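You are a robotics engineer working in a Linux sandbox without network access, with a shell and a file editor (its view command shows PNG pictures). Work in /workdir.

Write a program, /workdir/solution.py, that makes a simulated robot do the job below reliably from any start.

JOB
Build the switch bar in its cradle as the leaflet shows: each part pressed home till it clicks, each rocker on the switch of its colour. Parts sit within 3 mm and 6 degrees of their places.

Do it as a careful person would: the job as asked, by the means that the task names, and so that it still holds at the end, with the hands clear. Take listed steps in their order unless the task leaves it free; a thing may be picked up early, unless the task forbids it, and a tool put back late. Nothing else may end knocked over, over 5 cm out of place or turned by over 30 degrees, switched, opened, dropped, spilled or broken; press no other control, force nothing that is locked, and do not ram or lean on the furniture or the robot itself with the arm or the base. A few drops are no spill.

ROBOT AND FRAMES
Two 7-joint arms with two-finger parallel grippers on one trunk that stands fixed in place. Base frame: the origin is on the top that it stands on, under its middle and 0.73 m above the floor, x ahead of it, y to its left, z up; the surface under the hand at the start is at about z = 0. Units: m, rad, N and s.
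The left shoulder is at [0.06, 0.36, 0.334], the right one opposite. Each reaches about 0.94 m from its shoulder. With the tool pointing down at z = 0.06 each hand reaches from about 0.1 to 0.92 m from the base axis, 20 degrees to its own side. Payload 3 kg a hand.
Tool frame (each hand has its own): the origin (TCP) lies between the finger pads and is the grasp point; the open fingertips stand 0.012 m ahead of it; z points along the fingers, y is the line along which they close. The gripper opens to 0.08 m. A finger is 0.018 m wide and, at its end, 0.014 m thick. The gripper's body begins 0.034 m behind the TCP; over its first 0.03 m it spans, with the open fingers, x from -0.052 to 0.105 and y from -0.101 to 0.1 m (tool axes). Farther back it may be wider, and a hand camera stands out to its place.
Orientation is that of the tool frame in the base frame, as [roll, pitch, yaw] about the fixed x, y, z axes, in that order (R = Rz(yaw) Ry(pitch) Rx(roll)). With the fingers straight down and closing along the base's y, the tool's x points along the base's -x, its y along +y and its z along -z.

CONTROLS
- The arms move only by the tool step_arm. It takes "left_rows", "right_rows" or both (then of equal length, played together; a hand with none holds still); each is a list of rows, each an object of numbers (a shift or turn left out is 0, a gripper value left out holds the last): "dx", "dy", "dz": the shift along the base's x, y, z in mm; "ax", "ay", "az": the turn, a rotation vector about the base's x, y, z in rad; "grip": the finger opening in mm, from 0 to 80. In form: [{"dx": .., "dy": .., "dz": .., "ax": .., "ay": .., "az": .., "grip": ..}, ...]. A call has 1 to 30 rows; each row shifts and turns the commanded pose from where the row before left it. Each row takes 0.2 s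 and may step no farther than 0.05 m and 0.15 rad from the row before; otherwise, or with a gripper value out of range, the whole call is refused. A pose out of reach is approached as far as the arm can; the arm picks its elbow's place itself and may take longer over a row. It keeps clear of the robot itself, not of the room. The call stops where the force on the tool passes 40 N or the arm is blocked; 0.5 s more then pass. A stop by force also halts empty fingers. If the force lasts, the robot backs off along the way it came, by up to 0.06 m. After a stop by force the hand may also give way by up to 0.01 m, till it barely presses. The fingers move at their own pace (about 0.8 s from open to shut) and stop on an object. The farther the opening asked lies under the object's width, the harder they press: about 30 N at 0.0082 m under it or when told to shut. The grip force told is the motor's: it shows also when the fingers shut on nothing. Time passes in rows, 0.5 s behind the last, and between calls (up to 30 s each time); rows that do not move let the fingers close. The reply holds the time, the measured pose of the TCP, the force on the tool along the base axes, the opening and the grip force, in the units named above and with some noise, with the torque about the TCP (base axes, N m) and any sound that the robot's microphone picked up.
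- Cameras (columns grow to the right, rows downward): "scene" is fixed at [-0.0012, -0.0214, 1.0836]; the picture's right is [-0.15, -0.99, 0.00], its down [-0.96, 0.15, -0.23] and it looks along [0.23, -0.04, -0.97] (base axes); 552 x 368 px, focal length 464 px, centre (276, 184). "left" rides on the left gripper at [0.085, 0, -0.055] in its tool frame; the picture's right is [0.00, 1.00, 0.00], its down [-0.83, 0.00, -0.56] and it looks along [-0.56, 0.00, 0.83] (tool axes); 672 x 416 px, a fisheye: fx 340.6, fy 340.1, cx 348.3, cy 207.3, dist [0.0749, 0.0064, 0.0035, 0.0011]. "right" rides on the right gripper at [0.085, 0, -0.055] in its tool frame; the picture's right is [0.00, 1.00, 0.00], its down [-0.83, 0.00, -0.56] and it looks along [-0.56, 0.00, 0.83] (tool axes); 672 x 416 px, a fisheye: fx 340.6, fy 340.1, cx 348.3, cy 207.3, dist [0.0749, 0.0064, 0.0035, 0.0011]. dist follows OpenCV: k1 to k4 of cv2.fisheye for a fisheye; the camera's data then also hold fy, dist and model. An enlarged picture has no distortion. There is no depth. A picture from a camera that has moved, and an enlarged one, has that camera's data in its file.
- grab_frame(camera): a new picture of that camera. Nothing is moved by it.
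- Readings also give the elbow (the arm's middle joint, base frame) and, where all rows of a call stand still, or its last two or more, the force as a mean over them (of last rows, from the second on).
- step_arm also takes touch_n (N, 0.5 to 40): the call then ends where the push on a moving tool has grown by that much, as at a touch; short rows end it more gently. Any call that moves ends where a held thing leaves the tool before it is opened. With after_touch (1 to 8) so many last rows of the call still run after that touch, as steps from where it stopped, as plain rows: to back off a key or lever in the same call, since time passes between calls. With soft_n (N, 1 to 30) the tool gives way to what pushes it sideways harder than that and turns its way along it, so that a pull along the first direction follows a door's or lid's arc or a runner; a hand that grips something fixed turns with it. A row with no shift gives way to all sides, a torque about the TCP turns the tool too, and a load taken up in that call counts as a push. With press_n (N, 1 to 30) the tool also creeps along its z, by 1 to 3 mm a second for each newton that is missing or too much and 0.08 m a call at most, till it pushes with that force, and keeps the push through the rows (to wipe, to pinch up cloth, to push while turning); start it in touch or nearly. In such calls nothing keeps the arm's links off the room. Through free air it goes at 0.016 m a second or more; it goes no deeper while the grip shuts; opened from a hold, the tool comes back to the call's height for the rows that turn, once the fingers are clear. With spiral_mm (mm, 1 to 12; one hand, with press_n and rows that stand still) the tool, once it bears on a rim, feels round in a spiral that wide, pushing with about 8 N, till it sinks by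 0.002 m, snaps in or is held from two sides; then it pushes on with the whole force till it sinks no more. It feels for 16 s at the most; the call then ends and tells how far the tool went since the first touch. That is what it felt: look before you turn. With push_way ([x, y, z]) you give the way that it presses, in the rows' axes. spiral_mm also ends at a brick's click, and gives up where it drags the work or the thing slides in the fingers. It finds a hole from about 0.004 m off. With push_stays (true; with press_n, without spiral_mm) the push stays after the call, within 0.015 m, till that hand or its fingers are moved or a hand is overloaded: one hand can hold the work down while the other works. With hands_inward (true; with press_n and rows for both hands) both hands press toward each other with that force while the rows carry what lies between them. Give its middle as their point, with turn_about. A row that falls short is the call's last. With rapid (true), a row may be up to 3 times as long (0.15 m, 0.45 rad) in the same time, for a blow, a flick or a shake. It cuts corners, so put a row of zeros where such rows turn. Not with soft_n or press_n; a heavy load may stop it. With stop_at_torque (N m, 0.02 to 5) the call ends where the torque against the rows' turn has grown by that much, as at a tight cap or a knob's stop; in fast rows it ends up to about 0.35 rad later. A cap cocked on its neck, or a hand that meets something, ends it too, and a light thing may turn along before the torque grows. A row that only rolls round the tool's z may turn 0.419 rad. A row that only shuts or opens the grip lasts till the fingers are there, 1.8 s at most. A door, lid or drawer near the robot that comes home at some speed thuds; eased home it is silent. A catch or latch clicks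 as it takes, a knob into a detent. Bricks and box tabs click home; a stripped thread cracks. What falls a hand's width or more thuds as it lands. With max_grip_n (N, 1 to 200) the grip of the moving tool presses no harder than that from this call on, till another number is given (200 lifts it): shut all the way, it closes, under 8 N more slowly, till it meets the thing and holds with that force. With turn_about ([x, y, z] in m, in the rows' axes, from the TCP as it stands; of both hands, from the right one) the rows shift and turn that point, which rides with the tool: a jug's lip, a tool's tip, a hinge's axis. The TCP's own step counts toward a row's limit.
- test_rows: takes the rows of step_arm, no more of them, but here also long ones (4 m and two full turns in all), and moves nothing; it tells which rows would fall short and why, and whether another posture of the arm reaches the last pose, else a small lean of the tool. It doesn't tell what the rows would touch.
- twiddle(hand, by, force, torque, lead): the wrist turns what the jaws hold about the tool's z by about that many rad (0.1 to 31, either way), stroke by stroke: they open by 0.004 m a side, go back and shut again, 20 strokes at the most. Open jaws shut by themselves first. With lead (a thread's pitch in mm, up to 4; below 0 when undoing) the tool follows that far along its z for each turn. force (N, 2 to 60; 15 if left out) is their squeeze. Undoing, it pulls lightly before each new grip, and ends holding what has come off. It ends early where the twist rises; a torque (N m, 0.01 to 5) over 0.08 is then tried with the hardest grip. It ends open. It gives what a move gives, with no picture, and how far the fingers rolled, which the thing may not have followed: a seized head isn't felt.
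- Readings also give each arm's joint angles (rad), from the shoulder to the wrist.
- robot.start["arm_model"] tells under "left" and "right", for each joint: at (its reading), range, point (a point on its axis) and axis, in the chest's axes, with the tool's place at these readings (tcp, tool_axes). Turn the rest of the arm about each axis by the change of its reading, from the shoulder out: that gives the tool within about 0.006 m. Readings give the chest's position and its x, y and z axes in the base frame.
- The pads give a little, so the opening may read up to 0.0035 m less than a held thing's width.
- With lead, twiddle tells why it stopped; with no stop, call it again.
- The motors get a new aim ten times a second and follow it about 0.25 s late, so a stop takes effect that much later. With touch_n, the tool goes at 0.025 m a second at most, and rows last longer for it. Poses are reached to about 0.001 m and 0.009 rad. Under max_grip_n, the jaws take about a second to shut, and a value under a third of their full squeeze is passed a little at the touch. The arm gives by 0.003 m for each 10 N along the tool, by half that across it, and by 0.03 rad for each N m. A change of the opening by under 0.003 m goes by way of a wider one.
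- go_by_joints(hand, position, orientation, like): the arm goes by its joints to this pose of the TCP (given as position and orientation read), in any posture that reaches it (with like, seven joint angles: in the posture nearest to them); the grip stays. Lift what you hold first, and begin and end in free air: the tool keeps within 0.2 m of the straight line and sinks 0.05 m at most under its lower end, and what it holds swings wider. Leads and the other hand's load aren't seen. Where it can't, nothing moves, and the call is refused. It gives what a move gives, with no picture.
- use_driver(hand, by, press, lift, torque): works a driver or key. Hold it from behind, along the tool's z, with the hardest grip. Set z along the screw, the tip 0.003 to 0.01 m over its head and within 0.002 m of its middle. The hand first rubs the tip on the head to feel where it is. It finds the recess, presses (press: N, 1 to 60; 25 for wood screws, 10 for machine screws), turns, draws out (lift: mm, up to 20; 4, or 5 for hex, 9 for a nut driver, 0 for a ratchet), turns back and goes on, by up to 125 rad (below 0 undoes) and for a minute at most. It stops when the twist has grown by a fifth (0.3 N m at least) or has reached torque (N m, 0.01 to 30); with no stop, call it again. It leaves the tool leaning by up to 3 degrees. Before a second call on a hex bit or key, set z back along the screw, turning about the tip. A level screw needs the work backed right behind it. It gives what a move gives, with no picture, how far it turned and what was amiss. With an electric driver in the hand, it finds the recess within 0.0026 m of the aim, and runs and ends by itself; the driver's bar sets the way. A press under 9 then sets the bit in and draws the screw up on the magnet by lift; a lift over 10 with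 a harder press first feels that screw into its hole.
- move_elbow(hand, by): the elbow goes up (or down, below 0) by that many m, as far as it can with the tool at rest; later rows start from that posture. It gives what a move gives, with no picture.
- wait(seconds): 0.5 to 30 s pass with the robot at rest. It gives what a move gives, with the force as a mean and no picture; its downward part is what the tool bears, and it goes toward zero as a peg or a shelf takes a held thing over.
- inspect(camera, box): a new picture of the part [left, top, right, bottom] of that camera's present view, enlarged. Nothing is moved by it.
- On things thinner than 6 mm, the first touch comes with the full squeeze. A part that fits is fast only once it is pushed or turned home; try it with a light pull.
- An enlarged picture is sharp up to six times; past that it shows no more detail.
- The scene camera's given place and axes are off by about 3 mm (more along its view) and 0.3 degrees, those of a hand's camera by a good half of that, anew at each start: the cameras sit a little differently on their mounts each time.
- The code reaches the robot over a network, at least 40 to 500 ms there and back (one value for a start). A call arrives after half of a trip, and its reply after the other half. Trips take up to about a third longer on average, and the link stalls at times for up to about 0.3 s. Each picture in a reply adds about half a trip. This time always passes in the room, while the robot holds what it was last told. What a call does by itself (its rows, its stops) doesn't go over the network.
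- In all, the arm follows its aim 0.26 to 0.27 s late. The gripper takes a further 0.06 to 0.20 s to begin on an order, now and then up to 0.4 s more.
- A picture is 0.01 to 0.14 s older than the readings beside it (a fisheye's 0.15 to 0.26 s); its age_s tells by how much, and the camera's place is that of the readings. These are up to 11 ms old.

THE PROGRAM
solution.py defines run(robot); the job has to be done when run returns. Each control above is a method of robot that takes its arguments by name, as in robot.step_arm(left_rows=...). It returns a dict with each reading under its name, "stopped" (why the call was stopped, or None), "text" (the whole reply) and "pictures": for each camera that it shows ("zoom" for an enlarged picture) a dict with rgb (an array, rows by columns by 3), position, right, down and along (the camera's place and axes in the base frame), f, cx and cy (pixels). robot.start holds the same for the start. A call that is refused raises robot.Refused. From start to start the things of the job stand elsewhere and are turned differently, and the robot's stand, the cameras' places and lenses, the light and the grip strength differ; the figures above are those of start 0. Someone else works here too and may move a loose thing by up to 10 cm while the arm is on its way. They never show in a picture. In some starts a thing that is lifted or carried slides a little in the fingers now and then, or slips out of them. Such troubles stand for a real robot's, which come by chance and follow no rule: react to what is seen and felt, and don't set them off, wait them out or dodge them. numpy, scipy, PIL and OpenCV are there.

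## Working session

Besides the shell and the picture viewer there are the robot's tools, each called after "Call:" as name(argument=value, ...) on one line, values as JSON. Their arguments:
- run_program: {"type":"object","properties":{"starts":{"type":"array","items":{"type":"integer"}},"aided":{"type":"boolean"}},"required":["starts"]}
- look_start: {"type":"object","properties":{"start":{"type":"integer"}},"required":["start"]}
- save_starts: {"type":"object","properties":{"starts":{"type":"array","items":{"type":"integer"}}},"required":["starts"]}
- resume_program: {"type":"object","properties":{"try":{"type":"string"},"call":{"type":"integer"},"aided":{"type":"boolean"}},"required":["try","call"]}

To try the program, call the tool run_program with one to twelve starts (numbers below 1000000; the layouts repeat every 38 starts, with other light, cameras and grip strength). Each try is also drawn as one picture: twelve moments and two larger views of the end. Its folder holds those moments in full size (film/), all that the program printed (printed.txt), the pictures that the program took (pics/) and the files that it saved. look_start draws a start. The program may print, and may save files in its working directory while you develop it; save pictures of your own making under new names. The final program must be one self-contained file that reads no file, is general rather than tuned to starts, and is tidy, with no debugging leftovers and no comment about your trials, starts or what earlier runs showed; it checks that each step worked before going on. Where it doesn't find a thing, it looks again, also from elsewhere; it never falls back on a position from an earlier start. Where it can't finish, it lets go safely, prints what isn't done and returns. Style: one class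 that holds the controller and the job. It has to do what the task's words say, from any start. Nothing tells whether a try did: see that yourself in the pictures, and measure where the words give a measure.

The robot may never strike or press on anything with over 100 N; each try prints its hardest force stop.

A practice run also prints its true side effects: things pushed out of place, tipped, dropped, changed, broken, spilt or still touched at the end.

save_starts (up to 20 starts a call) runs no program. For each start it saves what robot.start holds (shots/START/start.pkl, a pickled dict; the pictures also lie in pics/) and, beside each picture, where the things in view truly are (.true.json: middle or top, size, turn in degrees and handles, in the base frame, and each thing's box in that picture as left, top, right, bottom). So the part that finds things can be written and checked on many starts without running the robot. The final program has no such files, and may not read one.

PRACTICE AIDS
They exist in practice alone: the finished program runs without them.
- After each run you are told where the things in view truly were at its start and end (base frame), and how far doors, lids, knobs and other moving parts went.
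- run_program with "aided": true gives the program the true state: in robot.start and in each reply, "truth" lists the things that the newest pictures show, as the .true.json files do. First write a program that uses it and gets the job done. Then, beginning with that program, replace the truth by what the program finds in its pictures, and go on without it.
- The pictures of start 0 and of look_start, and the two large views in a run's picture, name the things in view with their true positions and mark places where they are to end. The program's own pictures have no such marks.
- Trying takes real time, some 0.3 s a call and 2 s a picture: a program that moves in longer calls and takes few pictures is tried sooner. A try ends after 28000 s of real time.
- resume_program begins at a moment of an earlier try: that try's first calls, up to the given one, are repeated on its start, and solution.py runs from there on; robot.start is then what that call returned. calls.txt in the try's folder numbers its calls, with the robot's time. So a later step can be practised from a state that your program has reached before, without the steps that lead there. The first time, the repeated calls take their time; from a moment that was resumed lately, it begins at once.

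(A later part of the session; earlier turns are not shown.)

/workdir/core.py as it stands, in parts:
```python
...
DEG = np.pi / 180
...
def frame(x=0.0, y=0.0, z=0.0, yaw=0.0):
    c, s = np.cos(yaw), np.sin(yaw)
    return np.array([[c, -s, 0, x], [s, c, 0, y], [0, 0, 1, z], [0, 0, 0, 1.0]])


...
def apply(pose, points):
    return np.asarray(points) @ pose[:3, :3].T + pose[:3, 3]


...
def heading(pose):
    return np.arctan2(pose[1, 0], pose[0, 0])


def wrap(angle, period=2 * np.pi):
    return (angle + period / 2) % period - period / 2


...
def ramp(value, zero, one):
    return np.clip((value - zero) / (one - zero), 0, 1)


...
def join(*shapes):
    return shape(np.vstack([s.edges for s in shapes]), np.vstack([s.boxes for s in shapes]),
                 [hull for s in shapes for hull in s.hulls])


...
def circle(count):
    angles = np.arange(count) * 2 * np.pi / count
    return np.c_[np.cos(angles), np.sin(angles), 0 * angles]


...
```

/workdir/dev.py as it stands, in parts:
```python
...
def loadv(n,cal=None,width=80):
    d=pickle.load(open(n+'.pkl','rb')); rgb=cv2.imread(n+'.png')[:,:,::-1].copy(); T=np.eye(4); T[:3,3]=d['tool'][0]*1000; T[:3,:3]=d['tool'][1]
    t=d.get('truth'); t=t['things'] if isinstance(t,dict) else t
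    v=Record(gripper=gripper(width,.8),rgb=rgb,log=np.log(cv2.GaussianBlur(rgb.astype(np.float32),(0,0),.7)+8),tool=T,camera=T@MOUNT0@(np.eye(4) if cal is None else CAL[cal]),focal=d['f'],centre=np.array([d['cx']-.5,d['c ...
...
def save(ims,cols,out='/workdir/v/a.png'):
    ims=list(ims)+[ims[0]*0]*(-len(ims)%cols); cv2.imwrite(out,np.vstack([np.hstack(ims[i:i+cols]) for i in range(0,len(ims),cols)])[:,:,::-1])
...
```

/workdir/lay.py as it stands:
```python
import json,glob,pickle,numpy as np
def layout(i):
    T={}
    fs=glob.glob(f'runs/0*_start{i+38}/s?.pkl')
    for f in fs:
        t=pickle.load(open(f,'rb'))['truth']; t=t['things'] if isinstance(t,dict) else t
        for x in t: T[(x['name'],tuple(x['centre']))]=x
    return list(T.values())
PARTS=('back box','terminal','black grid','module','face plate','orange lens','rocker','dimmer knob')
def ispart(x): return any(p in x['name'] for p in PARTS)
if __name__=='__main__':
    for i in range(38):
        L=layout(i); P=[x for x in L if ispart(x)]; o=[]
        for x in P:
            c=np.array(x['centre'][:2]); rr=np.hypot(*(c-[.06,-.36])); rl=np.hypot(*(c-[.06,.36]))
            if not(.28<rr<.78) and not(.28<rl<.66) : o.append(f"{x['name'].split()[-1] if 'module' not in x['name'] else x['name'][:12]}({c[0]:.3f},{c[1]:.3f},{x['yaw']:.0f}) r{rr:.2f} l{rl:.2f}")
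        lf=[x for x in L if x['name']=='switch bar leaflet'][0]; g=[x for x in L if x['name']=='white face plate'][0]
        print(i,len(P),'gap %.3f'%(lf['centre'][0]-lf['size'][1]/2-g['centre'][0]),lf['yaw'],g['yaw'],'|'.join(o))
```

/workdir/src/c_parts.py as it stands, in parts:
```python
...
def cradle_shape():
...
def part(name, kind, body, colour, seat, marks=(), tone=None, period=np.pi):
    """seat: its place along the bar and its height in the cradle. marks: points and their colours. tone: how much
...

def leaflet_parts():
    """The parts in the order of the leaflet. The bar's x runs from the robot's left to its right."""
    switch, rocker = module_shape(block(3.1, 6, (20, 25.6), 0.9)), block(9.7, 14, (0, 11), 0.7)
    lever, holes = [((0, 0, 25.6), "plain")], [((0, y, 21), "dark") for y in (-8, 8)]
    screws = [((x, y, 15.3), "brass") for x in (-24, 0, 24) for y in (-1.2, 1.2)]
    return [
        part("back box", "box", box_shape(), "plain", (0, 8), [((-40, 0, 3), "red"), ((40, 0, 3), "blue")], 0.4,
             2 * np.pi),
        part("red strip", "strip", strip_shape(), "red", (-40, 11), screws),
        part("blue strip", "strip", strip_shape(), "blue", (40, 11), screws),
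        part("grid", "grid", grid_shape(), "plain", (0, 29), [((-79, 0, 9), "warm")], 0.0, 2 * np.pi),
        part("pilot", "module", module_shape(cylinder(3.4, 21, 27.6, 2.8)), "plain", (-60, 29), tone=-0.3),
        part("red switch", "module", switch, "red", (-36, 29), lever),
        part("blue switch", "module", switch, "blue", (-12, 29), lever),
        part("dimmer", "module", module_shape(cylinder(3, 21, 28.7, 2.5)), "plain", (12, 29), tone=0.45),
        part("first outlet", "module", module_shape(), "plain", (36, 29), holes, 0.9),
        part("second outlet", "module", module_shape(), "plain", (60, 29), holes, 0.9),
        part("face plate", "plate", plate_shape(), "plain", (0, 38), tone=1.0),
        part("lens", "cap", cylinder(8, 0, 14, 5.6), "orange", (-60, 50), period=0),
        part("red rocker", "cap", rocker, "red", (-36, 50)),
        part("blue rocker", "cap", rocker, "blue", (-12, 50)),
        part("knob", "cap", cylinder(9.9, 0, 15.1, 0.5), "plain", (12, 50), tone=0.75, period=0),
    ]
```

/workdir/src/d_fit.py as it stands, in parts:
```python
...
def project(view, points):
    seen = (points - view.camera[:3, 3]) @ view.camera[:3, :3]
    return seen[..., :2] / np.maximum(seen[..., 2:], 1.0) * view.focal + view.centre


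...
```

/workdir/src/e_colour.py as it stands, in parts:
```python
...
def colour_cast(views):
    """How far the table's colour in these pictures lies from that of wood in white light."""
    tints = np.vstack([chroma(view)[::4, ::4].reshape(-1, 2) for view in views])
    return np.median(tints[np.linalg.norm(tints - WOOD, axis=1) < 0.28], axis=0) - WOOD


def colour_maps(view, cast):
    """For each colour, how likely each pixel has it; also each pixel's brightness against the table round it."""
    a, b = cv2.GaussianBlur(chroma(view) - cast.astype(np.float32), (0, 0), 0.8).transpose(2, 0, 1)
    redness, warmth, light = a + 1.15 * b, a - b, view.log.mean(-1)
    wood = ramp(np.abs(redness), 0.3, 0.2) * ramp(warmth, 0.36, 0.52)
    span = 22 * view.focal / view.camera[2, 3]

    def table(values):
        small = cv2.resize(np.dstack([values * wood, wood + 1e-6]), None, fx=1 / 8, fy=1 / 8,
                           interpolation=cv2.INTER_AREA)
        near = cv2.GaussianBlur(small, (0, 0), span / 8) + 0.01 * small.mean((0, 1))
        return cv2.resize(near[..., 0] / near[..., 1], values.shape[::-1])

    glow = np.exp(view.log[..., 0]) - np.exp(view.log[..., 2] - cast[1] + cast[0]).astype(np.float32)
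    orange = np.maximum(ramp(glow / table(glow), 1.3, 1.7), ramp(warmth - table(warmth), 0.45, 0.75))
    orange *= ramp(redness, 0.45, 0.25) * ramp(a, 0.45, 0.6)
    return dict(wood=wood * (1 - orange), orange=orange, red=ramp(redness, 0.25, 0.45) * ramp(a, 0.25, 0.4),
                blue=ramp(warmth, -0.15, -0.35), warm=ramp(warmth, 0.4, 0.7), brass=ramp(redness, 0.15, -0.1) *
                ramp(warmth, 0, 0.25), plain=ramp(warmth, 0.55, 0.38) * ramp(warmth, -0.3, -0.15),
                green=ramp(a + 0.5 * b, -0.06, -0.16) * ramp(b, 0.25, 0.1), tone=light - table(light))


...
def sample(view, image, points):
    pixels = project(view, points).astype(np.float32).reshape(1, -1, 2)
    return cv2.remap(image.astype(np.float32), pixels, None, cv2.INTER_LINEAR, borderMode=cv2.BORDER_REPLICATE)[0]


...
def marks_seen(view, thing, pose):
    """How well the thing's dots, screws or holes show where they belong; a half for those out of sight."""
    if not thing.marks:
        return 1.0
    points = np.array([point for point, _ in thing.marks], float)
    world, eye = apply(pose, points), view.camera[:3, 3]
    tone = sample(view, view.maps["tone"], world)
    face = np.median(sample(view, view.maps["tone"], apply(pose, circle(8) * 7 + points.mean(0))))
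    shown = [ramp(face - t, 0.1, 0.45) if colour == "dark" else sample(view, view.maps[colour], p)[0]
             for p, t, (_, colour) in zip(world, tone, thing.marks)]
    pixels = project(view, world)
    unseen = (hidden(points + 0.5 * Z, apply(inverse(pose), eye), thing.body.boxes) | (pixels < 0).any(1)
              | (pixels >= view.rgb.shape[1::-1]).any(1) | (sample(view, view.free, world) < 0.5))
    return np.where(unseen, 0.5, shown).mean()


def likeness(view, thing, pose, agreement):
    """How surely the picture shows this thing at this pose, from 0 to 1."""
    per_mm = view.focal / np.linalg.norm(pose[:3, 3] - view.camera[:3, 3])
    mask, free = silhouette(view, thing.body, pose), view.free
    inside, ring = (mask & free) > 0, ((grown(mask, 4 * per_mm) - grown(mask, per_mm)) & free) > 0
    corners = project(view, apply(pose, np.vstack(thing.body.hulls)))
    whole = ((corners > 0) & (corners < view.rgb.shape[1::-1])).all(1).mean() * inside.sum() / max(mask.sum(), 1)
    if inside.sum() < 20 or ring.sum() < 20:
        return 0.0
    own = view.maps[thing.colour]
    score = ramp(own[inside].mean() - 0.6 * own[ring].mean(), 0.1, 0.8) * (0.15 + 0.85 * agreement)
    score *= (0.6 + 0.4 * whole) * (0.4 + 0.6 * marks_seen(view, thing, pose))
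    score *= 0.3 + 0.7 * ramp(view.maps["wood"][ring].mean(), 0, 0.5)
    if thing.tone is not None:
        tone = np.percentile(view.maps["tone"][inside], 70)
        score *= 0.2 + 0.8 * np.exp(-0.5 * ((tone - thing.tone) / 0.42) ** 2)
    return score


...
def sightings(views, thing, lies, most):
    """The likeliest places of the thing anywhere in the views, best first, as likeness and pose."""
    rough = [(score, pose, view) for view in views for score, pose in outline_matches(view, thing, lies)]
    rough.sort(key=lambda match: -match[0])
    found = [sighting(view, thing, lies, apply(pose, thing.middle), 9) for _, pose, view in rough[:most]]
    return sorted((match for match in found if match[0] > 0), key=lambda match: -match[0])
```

View /workdir/start0/pics/000_scene.png

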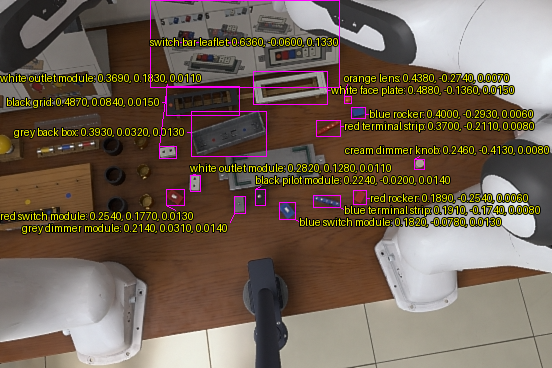

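```bash
cd /workdir; cat lib.py ex.py survey_sol.py sheet.py; python -c "
import lay
for x in lay.layout(0): print(x['name'],x['centre'],x['size'],x['yaw'])"
```

```text
import numpy as np, time, cv2, pickle
from scipy.spatial.transform import Rotation as Ro
def Rz(a): return Ro.from_euler('z',a).as_matrix()
def Ry(a): return Ro.from_euler('y',a).as_matrix()
def Rx(a): return Ro.from_euler('x',a).as_matrix()
DOWN=np.diag([-1.,1,-1])
def proj(c,P):
    P=np.atleast_2d(P)-c['position']; A=np.array([c['right'],c['down'],c['along']]); Q=P@A.T
    if c.get('model')=='fisheye':
        r=np.hypot(Q[:,0],Q[:,1]); th=np.arctan2(r,Q[:,2]); k=c['dist']
        d=th*(1+k[0]*th**2+k[1]*th**4+k[2]*th**6+k[3]*th**8)/np.maximum(r,1e-9)
        return np.c_[c['f']*Q[:,0]*d+c['cx'],c['fy']*Q[:,1]*d+c['cy']]
    return np.c_[c['f']*Q[:,0]/Q[:,2]+c['cx'],c['f']*Q[:,1]/Q[:,2]+c['cy']]
class C:
    def __init__(s,r):
        s.r=r; s.last=r.start if 'left_position' in r.start else r.wait(seconds=.5); s.mount={}; s.n=0
        s.cmd={h:s.pose(h) for h in('left','right')}
    def pose(s,h): return np.array(s.last[h+'_position']),Ro.from_euler('xyz',s.last[h+'_orientation']).as_matrix()
    def brief(s,h,tag=''):
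        r=s.last; known=('left_','right_','chest','time_s','left joints','right joints')
        extra=[l for l in r['text'].split('\n') if not l.startswith(known)]
        print(tag,r['time_s'],h,r[h+'_position'],r[h+'_orientation'],'F',r[h+'_wrist_force'],'T',r[h+'_wrist_torque'],'w',r[h+'_width'],r[h+'_finger_force'],'stop',r['stopped'],extra)
    def rows(s,h,rows,tag='',**k):
        s.last=s.r.step_arm(**{h+'_rows':rows},**k); s.brief(h,tag); return s.last
    def go(s,h,p,R,grip=None,step=35,tag='',**k):
        p0,R0=s.pose(h); d=(np.array(p)-p0)*1000; w=Ro.from_matrix(R@R0.T).as_rotvec()
        n=int(max(1,np.ceil(np.linalg.norm(d)/step),np.ceil(np.linalg.norm(w)/0.12)))
        row=dict(dx=d[0]/n,dy=d[1]/n,dz=d[2]/n,ax=w[0]/n,ay=w[1]/n,az=w[2]/n)
        if grip is not None: row['grip']=grip
        rows=[row]*n+[{}]
        while rows:
            s.rows(h,rows[:30],tag,**k); rows=rows[30:]
        return s.last
    def cam(s,h):
        p,R=s.pose(h); c=dict(model='fisheye',f=340.6,fy=340.1,cx=348.3,cy=207.3,dist=[0.0749,0.0064,0.0035,0.0011])
        c['position']=p+R@[.085,0,-.055]; c['right']=R@[0,1,0]; c['down']=R@[-.827,0,-.562]; c['along']=R@[-.562,0,.827]
        return c
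    def zoom(s,h,P,rad,name=None):
        c=s.cam(h); u=proj(c,P)[0]; r=max(56,rad/np.linalg.norm(P-c['position'])*c['f'])
        b=[max(0,u[0]-r),max(0,u[1]-r),min(672,u[0]+r),min(416,u[1]+r)]
        rep=s.r.inspect(camera=h,box=[int(round(x)) for x in b]); z=rep['pictures']['zoom']
        if name:
            cv2.imwrite(name+'.png',z['rgb'][:,:,::-1]); pickle.dump(dict({k:v for k,v in z.items() if k!='rgb'},tool=s.pose(h),truth=rep.get('truth')),open(name+'.pkl','wb'))
        return z
    def full(s,h,name):
        rep=s.r.grab_frame(camera=h); z=rep["pictures"][h]
        cv2.imwrite(name+".png",z["rgb"][:,:,::-1]); pickle.dump(dict({k:v for k,v in z.items() if k!="rgb"},tool=s.pose(h),truth=rep.get("truth")),open(name+".pkl","wb"))
    def truth(s):
        t=s.r.grab_frame(camera='scene')['truth']
        return t
from lib import *
np.set_printoptions(suppress=True)
CR=np.array([.2955,-.0601]); CY=np.radians(-90.1)
def wrap(a): return (a+np.pi)%(2*np.pi)-np.pi
class X(C):
    quiet=True
    def brief(s,h,tag='',force=False):
        r=s.last; known=('left_','right_','chest','time_s','left joints','right joints')
        extra=[l for l in r['text'].split('\n') if not l.startswith(known)]
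        if force or not s.quiet or extra or r['stopped']:
            print(tag,r['time_s'],h[0],np.round(np.array(r[h+'_position'])*1000,1),np.round(r[h+'_orientation'],3),'F',r[h+'_wrist_force'],'T',r[h+'_wrist_torque'],'w',r[h+'_width'],r[h+'_finger_force'],r['stopped'] or '',extra or '')
    def say(s,h,tag=''): s.brief(h,tag,True)
    def tr(s,name,cam='scene',show=True):
        t=s.r.grab_frame(camera=cam)['truth']; t=t['things'] if isinstance(t,dict) else t
        o=[x for x in t if name in x['name']]
        if show: print('  TRUTH',[(x['name'],x['centre'],x['yaw'],x['tilt']) for x in o])
        return o
    def to(s,h,p,yaw,grip=None,**k): return s.go(h,p,Rz(yaw)@DOWN,grip,**k)
    def fine(s,h,p,yaw,n=2):
        for i in range(n): s.to(h,p,yaw,step=2.5)
    def pick(s,h,xy,yaw,z,op,tag=''):
        p,_=s.pose(h); s.go(h,[p[0],p[1],max(p[2],.13)],s.pose(h)[1])
        s.to(h,[*xy,.13],yaw,op); s.to(h,[*xy,z+.035],yaw); s.to(h,[*xy,z+.015],yaw,step=4); s.to(h,[*xy,z],yaw,step=3); s.say(h,tag+' at')
        s.rows(h,[{'grip':0}]); s.rows(h,[{},{}]); s.say(h,tag+' shut')
        s.rows(h,[{'dz':5},{'dz':15},{'dz':30},{'dz':30},{'dz':30}]); s.say(h,tag+' up')
    def over(s,h,xy,yaw,z):
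        s.to(h,[*xy,.13],yaw); s.to(h,[*xy,z+.02],yaw); s.to(h,[*xy,z+.008],yaw,step=3); s.to(h,[*xy,z],yaw,step=2); s.say(h,'over')
    def probe(s,h,n,dz=-1,lim=25,pre=0):
        if pre: s.rows(h,[{'dz':-1.5}]*pre); s.say(h,'   p')
        for i in range(n):
            s.rows(h,[{'dz':dz},{},{}]); s.say(h,'   p')
            if s.last[h+'_wrist_force'][2]>lim or s.last['stopped']: break
    def release(s,h,op):
        s.rows(h,[{'grip':op}]); s.say(h,'open'); s.rows(h,[{'dz':5},{'dz':10},{'dz':30},{'dz':30},{'dz':30}])
def slot(x): return CR+x*np.array([np.cos(CY),np.sin(CY)])
BASE={'left':np.array([.06,.36]),'right':np.array([.06,-.36])}
PY={'left':CY,'right':CY+np.pi}
def brief2(s,h,tag='',force=False):
    r=s.last; known=('left_','right_','chest','time_s','left joints','right joints','stopped in')
    extra=[l[:200] for l in r['text'].split('\n') if not l.startswith(known)]
    if force or extra or (r['stopped'] and 'as was asked' not in r['stopped']):
        print(tag,h[0],np.round(np.array(r[h+'_position'])*1000,1),'F',r.get(h+'_mean force',r[h+'_wrist_force']),'T',r[h+'_wrist_torque'],'w',r[h+'_width'],(r['stopped'] or '')[:70],extra or '')
X.brief=brief2
def park(s,h):
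    p,R=s.pose(h); s.go(h,[p[0],p[1],max(p[2],.16)],R); s.to(h,[.4,.45 if h=='left' else -.45,.25],0)
X.park=park
def goodyaw(h,xy,yaw,per=np.pi):
    d=np.array(xy)-BASE[h]; mid=np.arctan2(d[1],d[0])+.5
    return yaw+per*np.round((mid-yaw)/per)
def shot(s,h,name,rad=.035,dz=0):
    p,R=s.pose(h); s.zoom(h,p+R@[0,0,dz],rad,name)
X.shot=shot
def job(s,h,name,x,zg,op,zbot,ropen,off=0,k=0,place=None,lim=14,sub=0):
    s.park(h); t=s.tr(name)[k]; xy=t['centre'][:2]; yaw=goodyaw(h,xy,np.radians(t['yaw'])+off); nm=name.replace(' ','_')+str(sub)
    s.to(h,[*xy,.13],yaw,op); s.to(h,[*xy,zg+.045],yaw); s.shot(h,nm+'_hover',.05,.045)
    s.to(h,[*xy,zg+.015],yaw,step=4); s.to(h,[*xy,zg],yaw,step=3); s.say(h,name+' at'); z0=s.pose(h)[0][2]
    s.rows(h,[{'grip':0}]); s.rows(h,[{},{}]); s.say(h,' shut');  s.shot(h,nm+'_shut')
    s.rows(h,[{'dz':5},{'dz':15},{'dz':30},{'dz':30},{'dz':30}])
    py=PY[h] if place is None else place
    s.over(h,slot(x),py,zbot+z0+.016); s.shot(h,nm+'_over',.045,.01); print('  expect',1000*(zbot+z0))
    s.rows(h,[{'dz':-1.5}]*7); s.say(h,'   p')
    for i in range(14):
        s.rows(h,[{'dz':-1},{},{}]); s.say(h,'   p')
        if 'heard' in s.last['text'] or s.last[h+'_wrist_force'][2]>30 or s.last['stopped']: break
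    s.rows(h,[{}]*4,press_n=12); s.say(h,' pressed')
    s.release(h,ropen); s.shot(h,nm+'_after',.1,.1); s.park(h); s.tr(name)
X.job=job
def test(s,h,*poses):
    p0,R0=s.pose(h); rows=[]
    for p,R in poses:
        d=(np.array(p)-p0)*1000; w=Ro.from_matrix(R@R0.T).as_rotvec(); rows.append(dict(dx=d[0],dy=d[1],dz=d[2],ax=w[0],ay=w[1],az=w[2])); p0,R0=np.array(p),R
    return s.r.test_rows(**{h+'_rows':rows})
X.test=test
import sys; sys.path.insert(0,'/workdir')
from lib import *
def run(robot):
    c=C(robot); c.brief=lambda h,tag='': print(tag,c.last['stopped'],[l for l in c.last['text'].split('\n') if 'reach' in l]) if ('reach' in c.last['text'] or c.last['stopped']) else None
    for h,y in (('left',.45),('right',-.45)):
        p,R=c.pose(h); c.go(h,[p[0]-.03,p[1],.36],R); c.go(h,[.4,y,.36],DOWN)
    j=0; allt={}
    for h,spots in (('right',[(.45,-.36),(.17,-.36),(.17,-.05),(.45,-.05)]),('left',[(.45,.24),(.17,.24)])):
        for x,y in spots:
            R=Ry(.5)@DOWN; P=np.array([x,y,0]); cam=np.array([x+.03,y,.42])
            c.go(h,cam-R@[.085,0,-.055],R,tag=f'{x},{y}')
            rep=robot.inspect(camera=h,box=[182,0,514,332]); z=rep['pictures']['zoom']
            cv2.imwrite(f's{j}.png',z['rgb'][:,:,::-1]); pickle.dump(dict({k:v for k,v in z.items() if k!='rgb'},tool=c.pose(h),truth=rep.get('truth')),open(f's{j}.pkl','wb')); j+=1
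        c.go(h,[.4,-.45 if h=='right' else .45,.36],DOWN)
import sys
from PIL import Image,ImageDraw
def sheet(files,out,cols=3,size=672,rot=0):
    rows=(len(files)+cols-1)//cols
    ims=[Image.open(f).convert('RGB') for f in files]
    hh=max(int(size*i.height/i.width) for i in ims)
    im=Image.new('RGB',(size*cols,hh*rows))
    for i,(f,a) in enumerate(zip(files,ims)):
        a=a.rotate(rot).resize((size,int(size*a.height/a.width)),Image.LANCZOS); ImageDraw.Draw(a).text((3,3),f.split('/')[-1],fill=(255,255,0))
        im.paste(a,((i%cols)*size,(i//cols)*hh))
    im.save(out)
if __name__=='__main__':
    sheet(sys.argv[4:],'v/a.png',int(sys.argv[1]),int(sys.argv[2]),int(sys.argv[3]))
grey back box [0.393, 0.032, 0.013] [0.174, 0.056, 0.026] -80.0
red terminal strip [0.371, -0.211, 0.008] [0.064, 0.009, 0.015] -70.0
blue terminal strip [0.191, -0.174, 0.008] [0.064, 0.009, 0.015] 65.0
black grid [0.487, 0.084, 0.015] [0.174, 0.05, 0.009] -90.0
black pilot module [0.224, -0.02, 0.014] [0.022, 0.036, 0.027] 85.0
red switch module [0.254, 0.178, 0.013] [0.022, 0.036, 0.026] 136.0
blue switch module [0.182, -0.078, 0.013] [0.022, 0.036, 0.026] 119.0
grey dimmer module [0.214, 0.031, 0.014] [0.022, 0.036, 0.028] 85.0
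white outlet module [0.282, 0.128, 0.011] [0.022, 0.036, 0.021] -100.0
white outlet module [0.369, 0.184, 0.011] [0.022, 0.036, 0.021] -178.0
white face plate [0.488, -0.136, 0.015] [0.178, 0.058, 0.009] -90.0
orange lens [0.438, -0.274, 0.007] [0.016, 0.016, 0.014] 105.0
red rocker [0.189, -0.254, 0.006] [0.019, 0.028, 0.011] 51.0
blue rocker [0.4, -0.293, 0.006] [0.019, 0.028, 0.011] 4.0
cream dimmer knob [0.247, -0.413, 0.008] [0.02, 0.02, 0.015] 60.0
brass lamp shell [0.255, 0.245, 0.013] [0.029, 0.035, 0.025] -90.0
switch bar leaflet [0.636, -0.06, 0.133] [0.42, 0.193, 0.265] -90.0
yellow bulb [0.435, 0.56, 0.041] [0.045, 0.045, 0.073] -90.0
brass lamp shell [0.405, 0.245, 0.013] [0.029, 0.035, 0.025] -90.0
```

```bash
cd /workdir; D=$(ls -d runs/0*_start54); python sheet.py 3 560 180 $D/s4.png $D/s3.png $D/s0.png $D/s5.png $D/s2.png $D/s1.png; python lay.py
```

```text
0 15 gap 0.051 -90.0 -90.0 knob(0.247,-0.413,60) r0.19 l0.80
1 15 gap 0.058 -91.0 -90.0 
2 15 gap 0.069 -90.0 -90.0 
3 15 gap 0.061 -89.0 -92.0 
4 15 gap 0.049 -90.0 -90.0 
5 15 gap 0.051 -91.0 -90.0 strip(0.279,-0.318,9) r0.22 l0.71
6 15 gap 0.061 -90.0 -89.0 
7 15 gap 0.056 -89.0 -90.0 lens(0.273,-0.273,-3) r0.23 l0.67
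8 15 gap 0.059 -91.0 -92.0 strip(0.312,-0.283,-58) r0.26 l0.69
9 15 gap 0.057 -89.0 -90.0 lens(0.204,-0.340,71) r0.15 l0.71|rocker(0.329,-0.322,139) r0.27 l0.73
10 15 gap 0.055 -89.0 -89.0 lens(0.274,-0.271,51) r0.23 l0.67
11 15 gap 0.056 -91.0 -90.0 strip(0.258,-0.372,-76) r0.20 l0.76
12 15 gap 0.051 -90.0 -90.0 
13 15 gap 0.055 -91.0 -90.0 
14 15 gap 0.048 -90.0 -90.0 rocker(0.190,-0.370,17) r0.13 l0.74|knob(0.282,-0.266,-98) r0.24 l0.66
15 15 gap 0.051 -90.0 -89.0 
16 15 gap 0.052 -90.0 -90.0 strip(0.301,-0.328,-146) r0.24 l0.73|lens(0.292,-0.440,179) r0.25 l0.83
17 15 gap 0.070 -89.0 -92.0 strip(0.324,-0.330,73) r0.27 l0.74|lens(0.287,-0.422,-32) r0.24 l0.81|rocker(0.212,-0.327,-60) r0.16 l0.70
18 15 gap 0.065 -89.0 -90.0 strip(0.171,-0.308,-100) r0.12 l0.68|strip(0.228,-0.489,-121) r0.21 l0.87
19 15 gap 0.059 -90.0 -92.0 rocker(0.318,-0.410,-112) r0.26 l0.81
20 15 gap 0.054 -90.0 -89.0 
21 15 gap 0.057 -91.0 -89.0 
22 15 gap 0.052 -89.0 -90.0 strip(0.334,-0.328,-118) r0.28 l0.74
23 15 gap 0.049 -90.0 -90.0 strip(0.243,-0.303,169) r0.19 l0.69
24 15 gap 0.056 -90.0 -90.0 
25 15 gap 0.058 -90.0 -90.0 rocker(0.286,-0.345,123) r0.23 l0.74
26 15 gap 0.051 -90.0 -89.0 
27 15 gap 0.059 -90.0 -90.0 rocker(0.269,-0.267,22) r0.23 l0.66
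28 15 gap 0.065 -91.0 -91.0 
29 15 gap 0.054 -90.0 -89.0 
30 15 gap 0.053 -90.0 -91.0 rocker(0.295,-0.324,110) r0.24 l0.72|knob(0.202,-0.296,87) r0.16 l0.67
31 15 gap 0.057 -91.0 -90.0 strip(0.263,-0.391,146) r0.21 l0.78|strip(0.247,-0.280,-118) r0.20 l0.67
32 15 gap 0.049 -90.0 -90.0 strip(0.230,-0.290,-167) r0.18 l0.67
33 15 gap 0.067 -90.0 -92.0 rocker(0.309,-0.372,94) r0.25 l0.77
34 15 gap 0.049 -90.0 -90.0 knob(0.265,-0.271,-64) r0.22 l0.66
35 15 gap 0.058 -90.0 -90.0 
36 15 gap 0.057 -91.0 -90.0 
37 15 gap 0.058 -89.0 -92.0 
```

View /workdir/v/a.png

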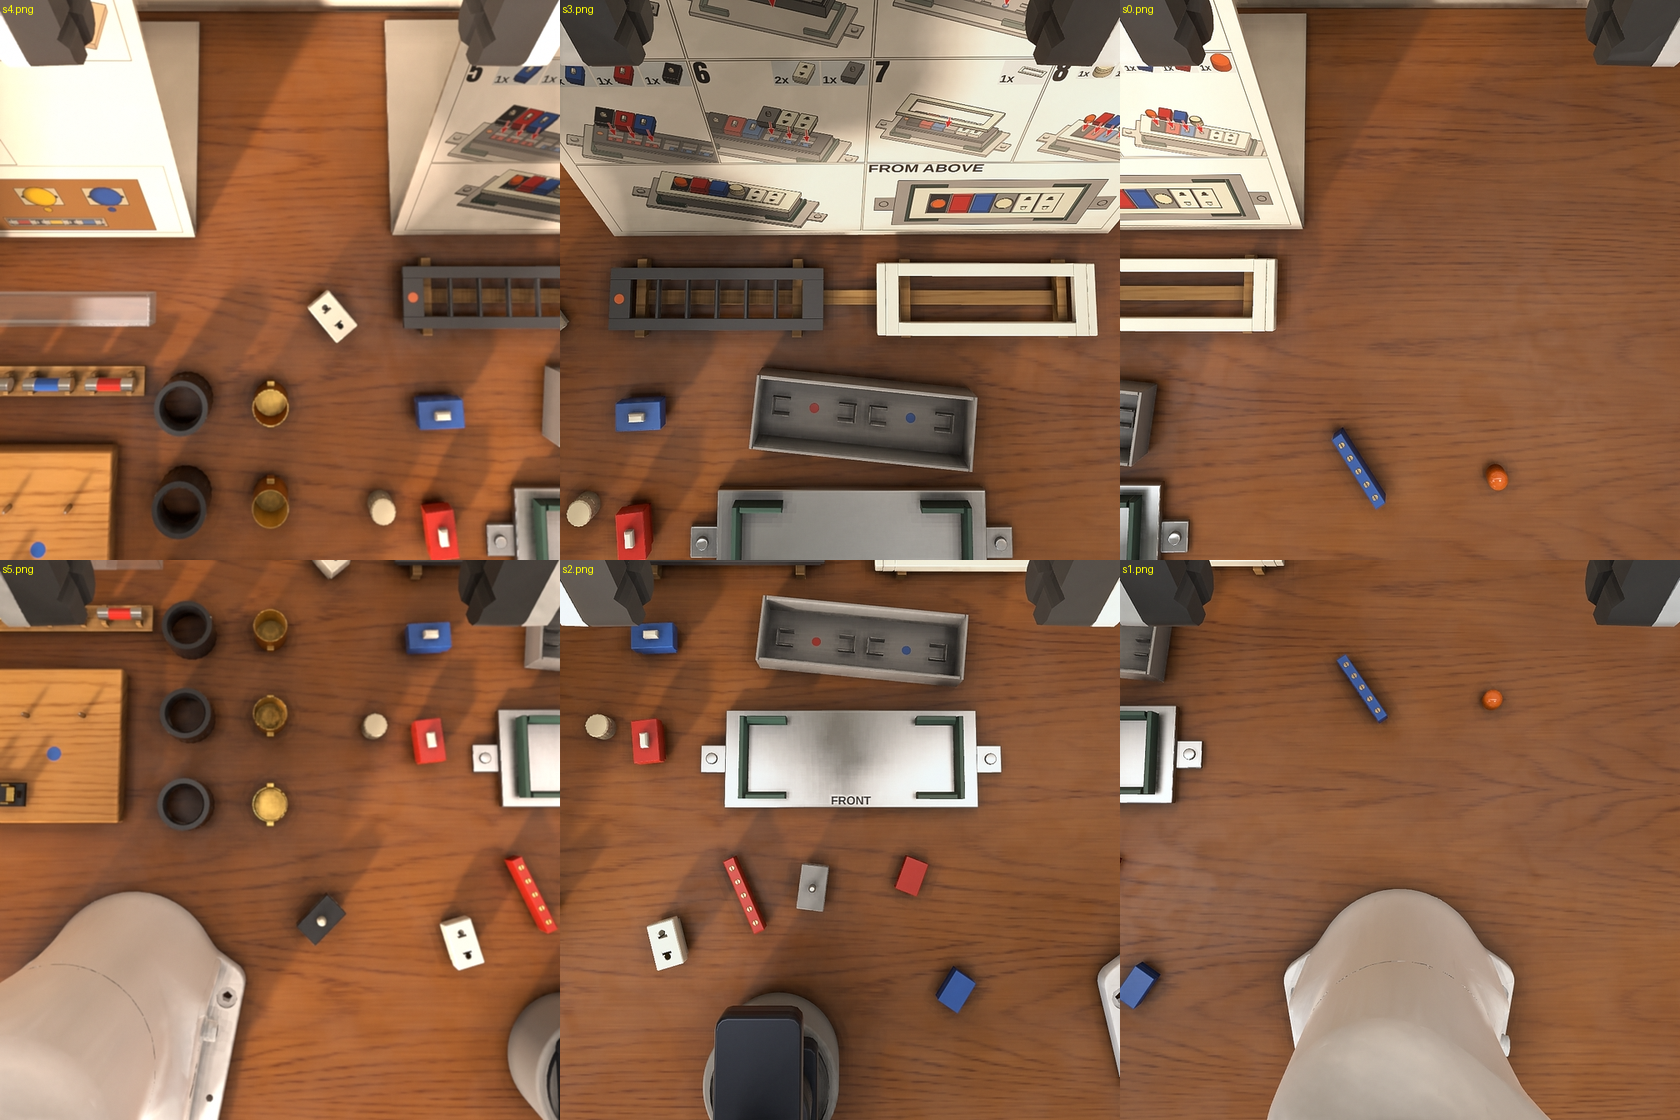

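```bash
cd /workdir; cat > t3.py <<'E'
from dev import *
ims=[]
for s in range(38,76):
    D=glob.glob(f'runs/0*_start{s}')[0]; v=loadv(D+'/s3')
    import lay
    lf=[x for x in lay.layout(s-38) if x['name']=='switch bar leaflet'][0]
    x0=lf['centre'][0]*1000-lf['size'][1]*500; y0=lf['centre'][1]*1000
    a,b=np.meshgrid(np.linspace(0,-215,380),np.linspace(80,5,130))
    P=np.dstack([x0+b*np.cos(62*DEG),y0+a,b*np.sin(62*DEG)])
    ims.append(cv2.remap(v.rgb,project(v,P).astype(np.float32),None,cv2.INTER_CUBIC))
save(ims,5)
E
python t3.py
```

```text
(no output)
```

View /workdir/v/a.png

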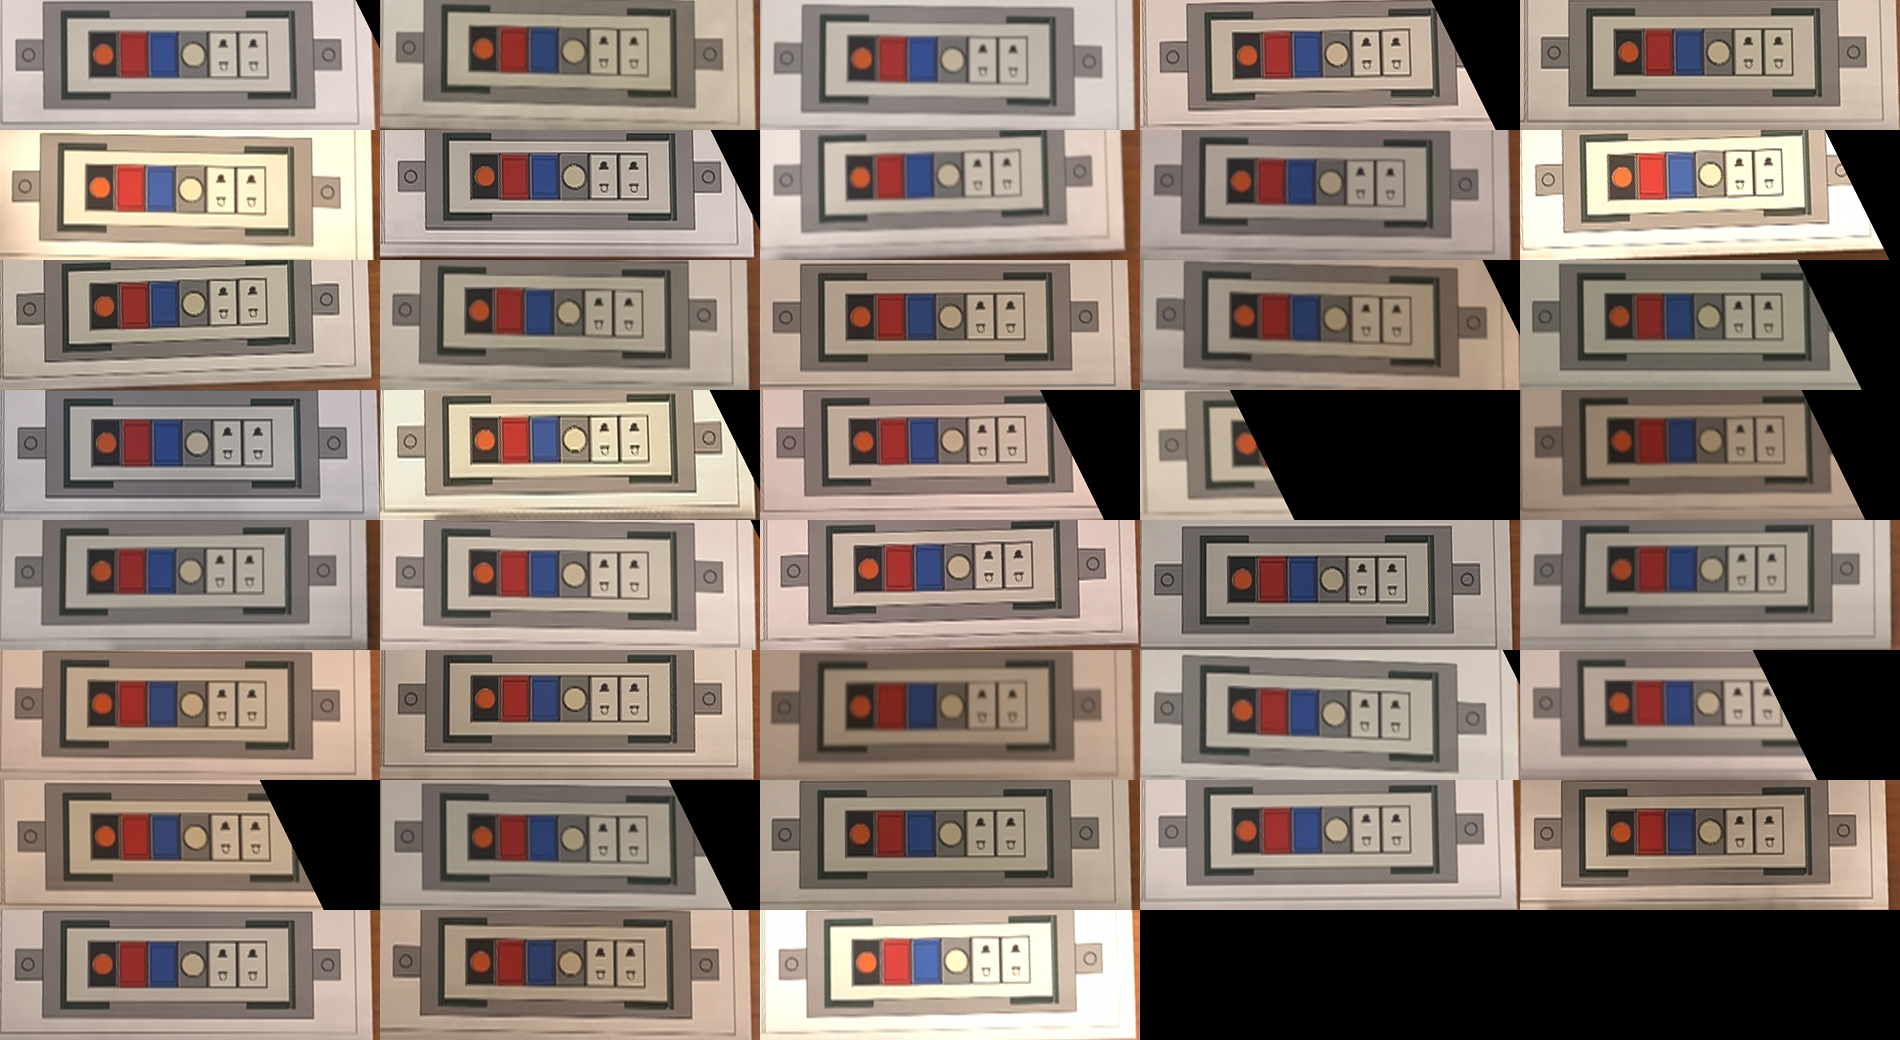

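```bash
cd /workdir; cat runs/0*_start56/printed.txt | cut -c1-400 | head; python - <<'E'
from dev import *
import lay
for s in (55,56):
    D=glob.glob(f'runs/0*_start{s}')[0]
    print([loadv(f'{D}/s{i}').tool[:3,3].round() for i in range(6)])
for i in range(38):
    L=lay.layout(i)
    print(i,[ (x['name'][:8],x['centre'][:2],x['yaw']) for x in L if x['name'] in('switch bar leaflet','white face plate','black grid','grey back box') ][:5]) if i in (0,1,2,17,18,19) else 0
P=np.array([x['centre'][:2] for i in range(38) for x in lay.layout(i) if lay.ispart(x)]); print(P.min(0),P.max(0))
print(set(x['name'] for i in range(38) for x in lay.layout(i)))
E
```

```text
[array([ 526., -358.,  333.]), array([ 248., -361.,  331.]), array([249., -51., 330.]), array([530., -49., 330.]), array([530., 238., 329.]), array([247., 240., 329.])]
[array([ 528., -361.,  332.]), array([ 249., -359.,  330.]), array([250., -51., 331.]), array([527., -50., 331.]), array([528., 241., 331.]), array([248., 240., 330.])]
0 [('grey bac', [0.393, 0.032], -80.0), ('black gr', [0.487, 0.084], -90.0), ('white fa', [0.488, -0.136], -90.0), ('switch b', [0.636, -0.06], -90.0)]
1 [('grey bac', [0.403, -0.006], -93.0), ('black gr', [0.49, 0.1], -90.0), ('white fa', [0.49, -0.12], -90.0), ('switch b', [0.645, -0.023], -91.0)]
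2 [('grey bac', [0.39, -0.04], 101.0), ('black gr', [0.482, 0.113], -90.0), ('white fa', [0.482, -0.107], -90.0), ('switch b', [0.647, 0.013], -90.0)]
17 [('grey bac', [0.399, -0.149], -91.0), ('black gr', [0.485, -0.023], -92.0), ('white fa', [0.479, -0.243], -92.0), ('switch b', [0.645, -0.096], -89.0)]
18 [('grey bac', [0.178, 0.039], -85.0), ('black gr', [0.482, -0.07], -90.0), ('white fa', [0.483, -0.29], -90.0), ('switch b', [0.644, -0.207], -89.0)]
19 [('grey bac', [0.397, -0.13], -101.0), ('black gr', [0.499, -0.039], -92.0), ('white fa', [0.491, -0.259], -92.0), ('switch b', [0.647, -0.096], -90.0)]
[ 0.05 -0.49] [0.58 0.35]
{'red rocker', 'test board leaflet', 'red switch module', 'grey back box', 'cream dimmer knob', 'black grid', 'frame rest', 'switch bar leaflet', 'orange lens', 'white outlet module', 'grey dimmer module', 'yellow bulb', 'yellow fuse', 'blue rocker', 'blue fuse', 'blue switch module', 'brass lamp shell', 'blue terminal strip', 'red terminal strip', 'red fuse', 'black pilot module', 'black skirt ring', 'white face plate'}
```

```bash
cd /workdir; python - <<'E'
import re
s=open('src/c_parts.py').read()
s=s.replace('''screws = [((x, y, 15.3), "brass") for x in (-24, 0, 24) for y in (-1.2, 1.2)]''','''screws = [((x, y, 15.3), "other") for x in (-24, 0, 24) for y in (-0.8, 0.8)]''')
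s=s.replace('''def leaflet_parts():''','''def cradle_part():
    brackets = [((x, y, 20.3), "green") for x in (-90.6, 90.6) for y in (-20, 0, 20)]
    return part("cradle", "cradle", cradle_shape(), "plain", (0, 0), brackets)


def leaflet_parts():''')
open('src/c_parts.py','w').write(s)
s=open('src/e_colour.py').read()
s=s.replace('''warm=ramp(warmth, 0.4, 0.7), brass=ramp(redness, 0.15, -0.1) *
                ramp(warmth, 0, 0.25), plain=ramp(warmth, 0.55, 0.38) * ramp(warmth, -0.3, -0.15),''','''warm=ramp(warmth, 0.4, 0.7),
                plain=ramp(warmth, 0.55, 0.38) * ramp(warmth, -0.3, -0.15),''')
s=s.replace('''    tone = sample(view, view.maps["tone"], world)
    face = np.median(sample(view, view.maps["tone"], apply(pose, circle(8) * 7 + points.mean(0))))
    shown = [ramp(face - t, 0.1, 0.45) if colour == "dark" else sample(view, view.maps[colour], p)[0]
             for p, t, (_, colour) in zip(world, tone, thing.marks)]
''','''    face = np.median(sample(view, view.maps["tone"], apply(pose, circle(8) * 7 + points.mean(0))))
    maps = dict(view.maps, dark=ramp(face - view.maps["tone"], 0.1, 0.45), other=1 - view.maps[thing.colour])
    shown = [sample(view, maps[colour], point)[0] for point, (_, colour) in zip(world, thing.marks)]
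''')
s=s.replace('''    score = ramp(own[inside].mean() - 0.6 * own[ring].mean(), 0.1, 0.8) * (0.15 + 0.85 * agreement)
''','''    filled = 0.6 if thing.kind == "strip" else 0.8
    score = ramp(own[inside].mean() - 0.6 * own[ring].mean(), 0.1, filled) * (0.15 + 0.85 * agreement)
''')
open('src/e_colour.py','w').write(s)
E
cat > t2.py <<'E'
from dev import *
import time,lay
NAMES={'back box':'grey back box','red strip':'red terminal strip','blue strip':'blue terminal strip','grid':'black grid','pilot':'black pilot module','red switch':'red switch module','blue switch':'blue switch module','dimmer':'grey dimmer module','first outlet':'white outlet module','second outlet':'white outlet module','face plate':'white face plate','lens':'orange lens','red rocker':'red rocker','blue rocker':'blue rocker','knob':'cream dimmer knob'}
def views(s):
    D=glob.glob(f'runs/0*_start{s}')[0]; V=[loadv(f'{D}/s{i}') for i in range(6)]
    for W in (V[:4],V[4:]):
        c=colour_cast(W)
        for v in W: v.maps=colour_maps(v,c)
    return V
if __name__=='__main__':
  cv2.setNumThreads(1)
  for s in map(int,sys.argv[1:]):
    t0=time.time(); V=views(s); L=lay.layout(s-38); o=[]; mn=1;worst=0;ALL={}
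    C=sightings(V,cradle_part(),[frame()],4); ALL['cradle']=C
    for t in leaflet_parts():
        if t.name=='second outlet': continue
        S=sightings(V,t,[frame(z=10 if t.kind in('grid','plate') else 0)],14 if t.kind=='module' and t.colour=='plain' else 6); ALL[t.name]=S
        T=[x for x in L if x['name']==NAMES[t.name]]
        err=lambda p,x:(np.linalg.norm(p[:2,3]-np.array(x['centre'][:2])*1000),abs(wrap(heading(p)-x['yaw']*DEG,t.period))/DEG if t.period else 0)
        good=[max([(sc,)+err(p,x) for sc,p in S if err(p,x)[0]<8]+[(0,0,0)]) for x in T]
        bad=max([(sc,tuple(p[:2,3].round())) for sc,p in S if min(err(p,x)[0] for x in T)>=8]+[(0,())])
        g=min(good); mn=min(mn,g[0]); worst=max(worst,g[1])
        if g[0]<.4 or bad[0]>g[0]-.05 or g[1]>6 or g[2]>4: o.append(f'{t.name} {np.array(g)} bad {bad[0]:.2f}{np.array(bad[1])}')
    pickle.dump(ALL,open(f'v/sight{s}.pkl','wb'))
    c=C[0][1]; b=max([sc for sc,p in C if np.linalg.norm(p[:2,3]-c[:2,3])>8]+[0])
    print(s,f'{time.time()-t0:.0f}s cr {C[0][0]:.2f}/{b:.2f} {c[0,3]:.0f},{c[1,3]:.0f},{heading(c)/DEG:.0f} min {mn:.2f} err {worst:.1f}',' | '.join(o),flush=True)
E
export OMP_NUM_THREADS=1 OPENBLAS_NUM_THREADS=1; python -c "import dev"; (python t2.py $(seq 38 56) > v/o1.txt 2>&1 &  sleep 2; python t2.py $(seq 57 75) > v/o2.txt 2>&1; wait); cat v/o1.txt v/o2.txt
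```

```text
38 23s cr 0.91/0.12 295,-58,90 min 0.73 err 1.9 
39 22s cr 0.91/0.14 298,-11,90 min 0.75 err 3.8 
40 22s cr 0.93/0.12 294,-10,90 min 0.85 err 2.1 
41 23s cr 0.89/0.22 295,-110,90 min 0.78 err 2.7 
42 23s cr 0.91/0.23 296,-13,90 min 0.72 err 4.2 
43 24s cr 0.94/0.17 294,-8,90 min 0.74 err 3.3 
44 23s cr 0.91/0.14 298,-61,90 min 0.85 err 3.4 
45 23s cr 0.92/0.21 296,-8,90 min 0.77 err 3.4 
46 22s cr 0.92/0.14 297,-9,90 min 0.80 err 2.0 
47 23s cr 0.91/0.17 296,-108,90 min 0.72 err 2.1 
48 23s cr 0.80/0.22 297,-8,90 min 0.75 err 2.9 
49 23s cr 0.91/0.15 246,-8,90 min 0.70 err 2.9 
50 24s cr 0.92/0.21 294,-57,90 min 0.82 err 3.0 
51 23s cr 0.94/0.20 295,38,90 min 0.68 err 4.0 
52 23s cr 0.74/0.11 294,-107,90 min 0.64 err 3.0 dimmer [0.86 2.76 0.17] bad 0.81[435. 112.]
53 22s cr 0.83/0.22 296,-12,90 min 0.73 err 4.4 
54 25s cr 0.87/0.15 247,-60,90 min 0.76 err 1.7 
55 24s cr 0.92/0.20 296,-109,90 min 0.83 err 2.4 
56 23s cr 0.73/0.00 296,-210,90 min 0.78 err 3.1 
57 23s cr 0.91/0.17 296,-109,90 min 0.60 err 2.5 
58 17s cr 0.76/0.00 296,91,90 min 0.56 err 4.2 
59 23s cr 0.94/0.09 296,-59,90 min 0.80 err 2.8 
60 23s cr 0.84/0.14 296,-10,90 min 0.81 err 3.9 
61 23s cr 0.86/0.22 295,-10,90 min 0.76 err 2.4 
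62 23s cr 0.89/0.00 296,92,90 min 0.86 err 3.1 
63 23s cr 0.90/0.13 296,-10,90 min 0.80 err 1.4 
64 24s cr 0.94/0.22 296,38,90 min 0.83 err 3.1 
65 22s cr 0.76/0.17 245,43,90 min 0.79 err 3.8 
66 23s cr 0.93/0.12 295,-61,90 min 0.78 err 1.8 
67 22s cr 0.76/0.14 296,-109,91 min 0.75 err 3.4 
68 23s cr 0.83/0.14 295,-110,90 min 0.74 err 2.1 pilot [0.74 0.44 4.22] bad 0.29[168. 212.]
69 24s cr 0.86/0.17 295,-110,90 min 0.70 err 3.0 
70 22s cr 0.88/0.24 296,-8,90 min 0.81 err 3.0 
71 24s cr 0.92/0.15 296,-61,90 min 0.78 err 3.2 
72 22s cr 0.89/0.15 295,-9,90 min 0.76 err 2.7 
73 23s cr 0.92/0.19 296,-9,90 min 0.84 err 2.5 
74 22s cr 0.76/0.18 246,91,90 min 0.82 err 2.3 
75 23s cr 0.86/0.22 295,-10,90 min 0.58 err 2.6 
```

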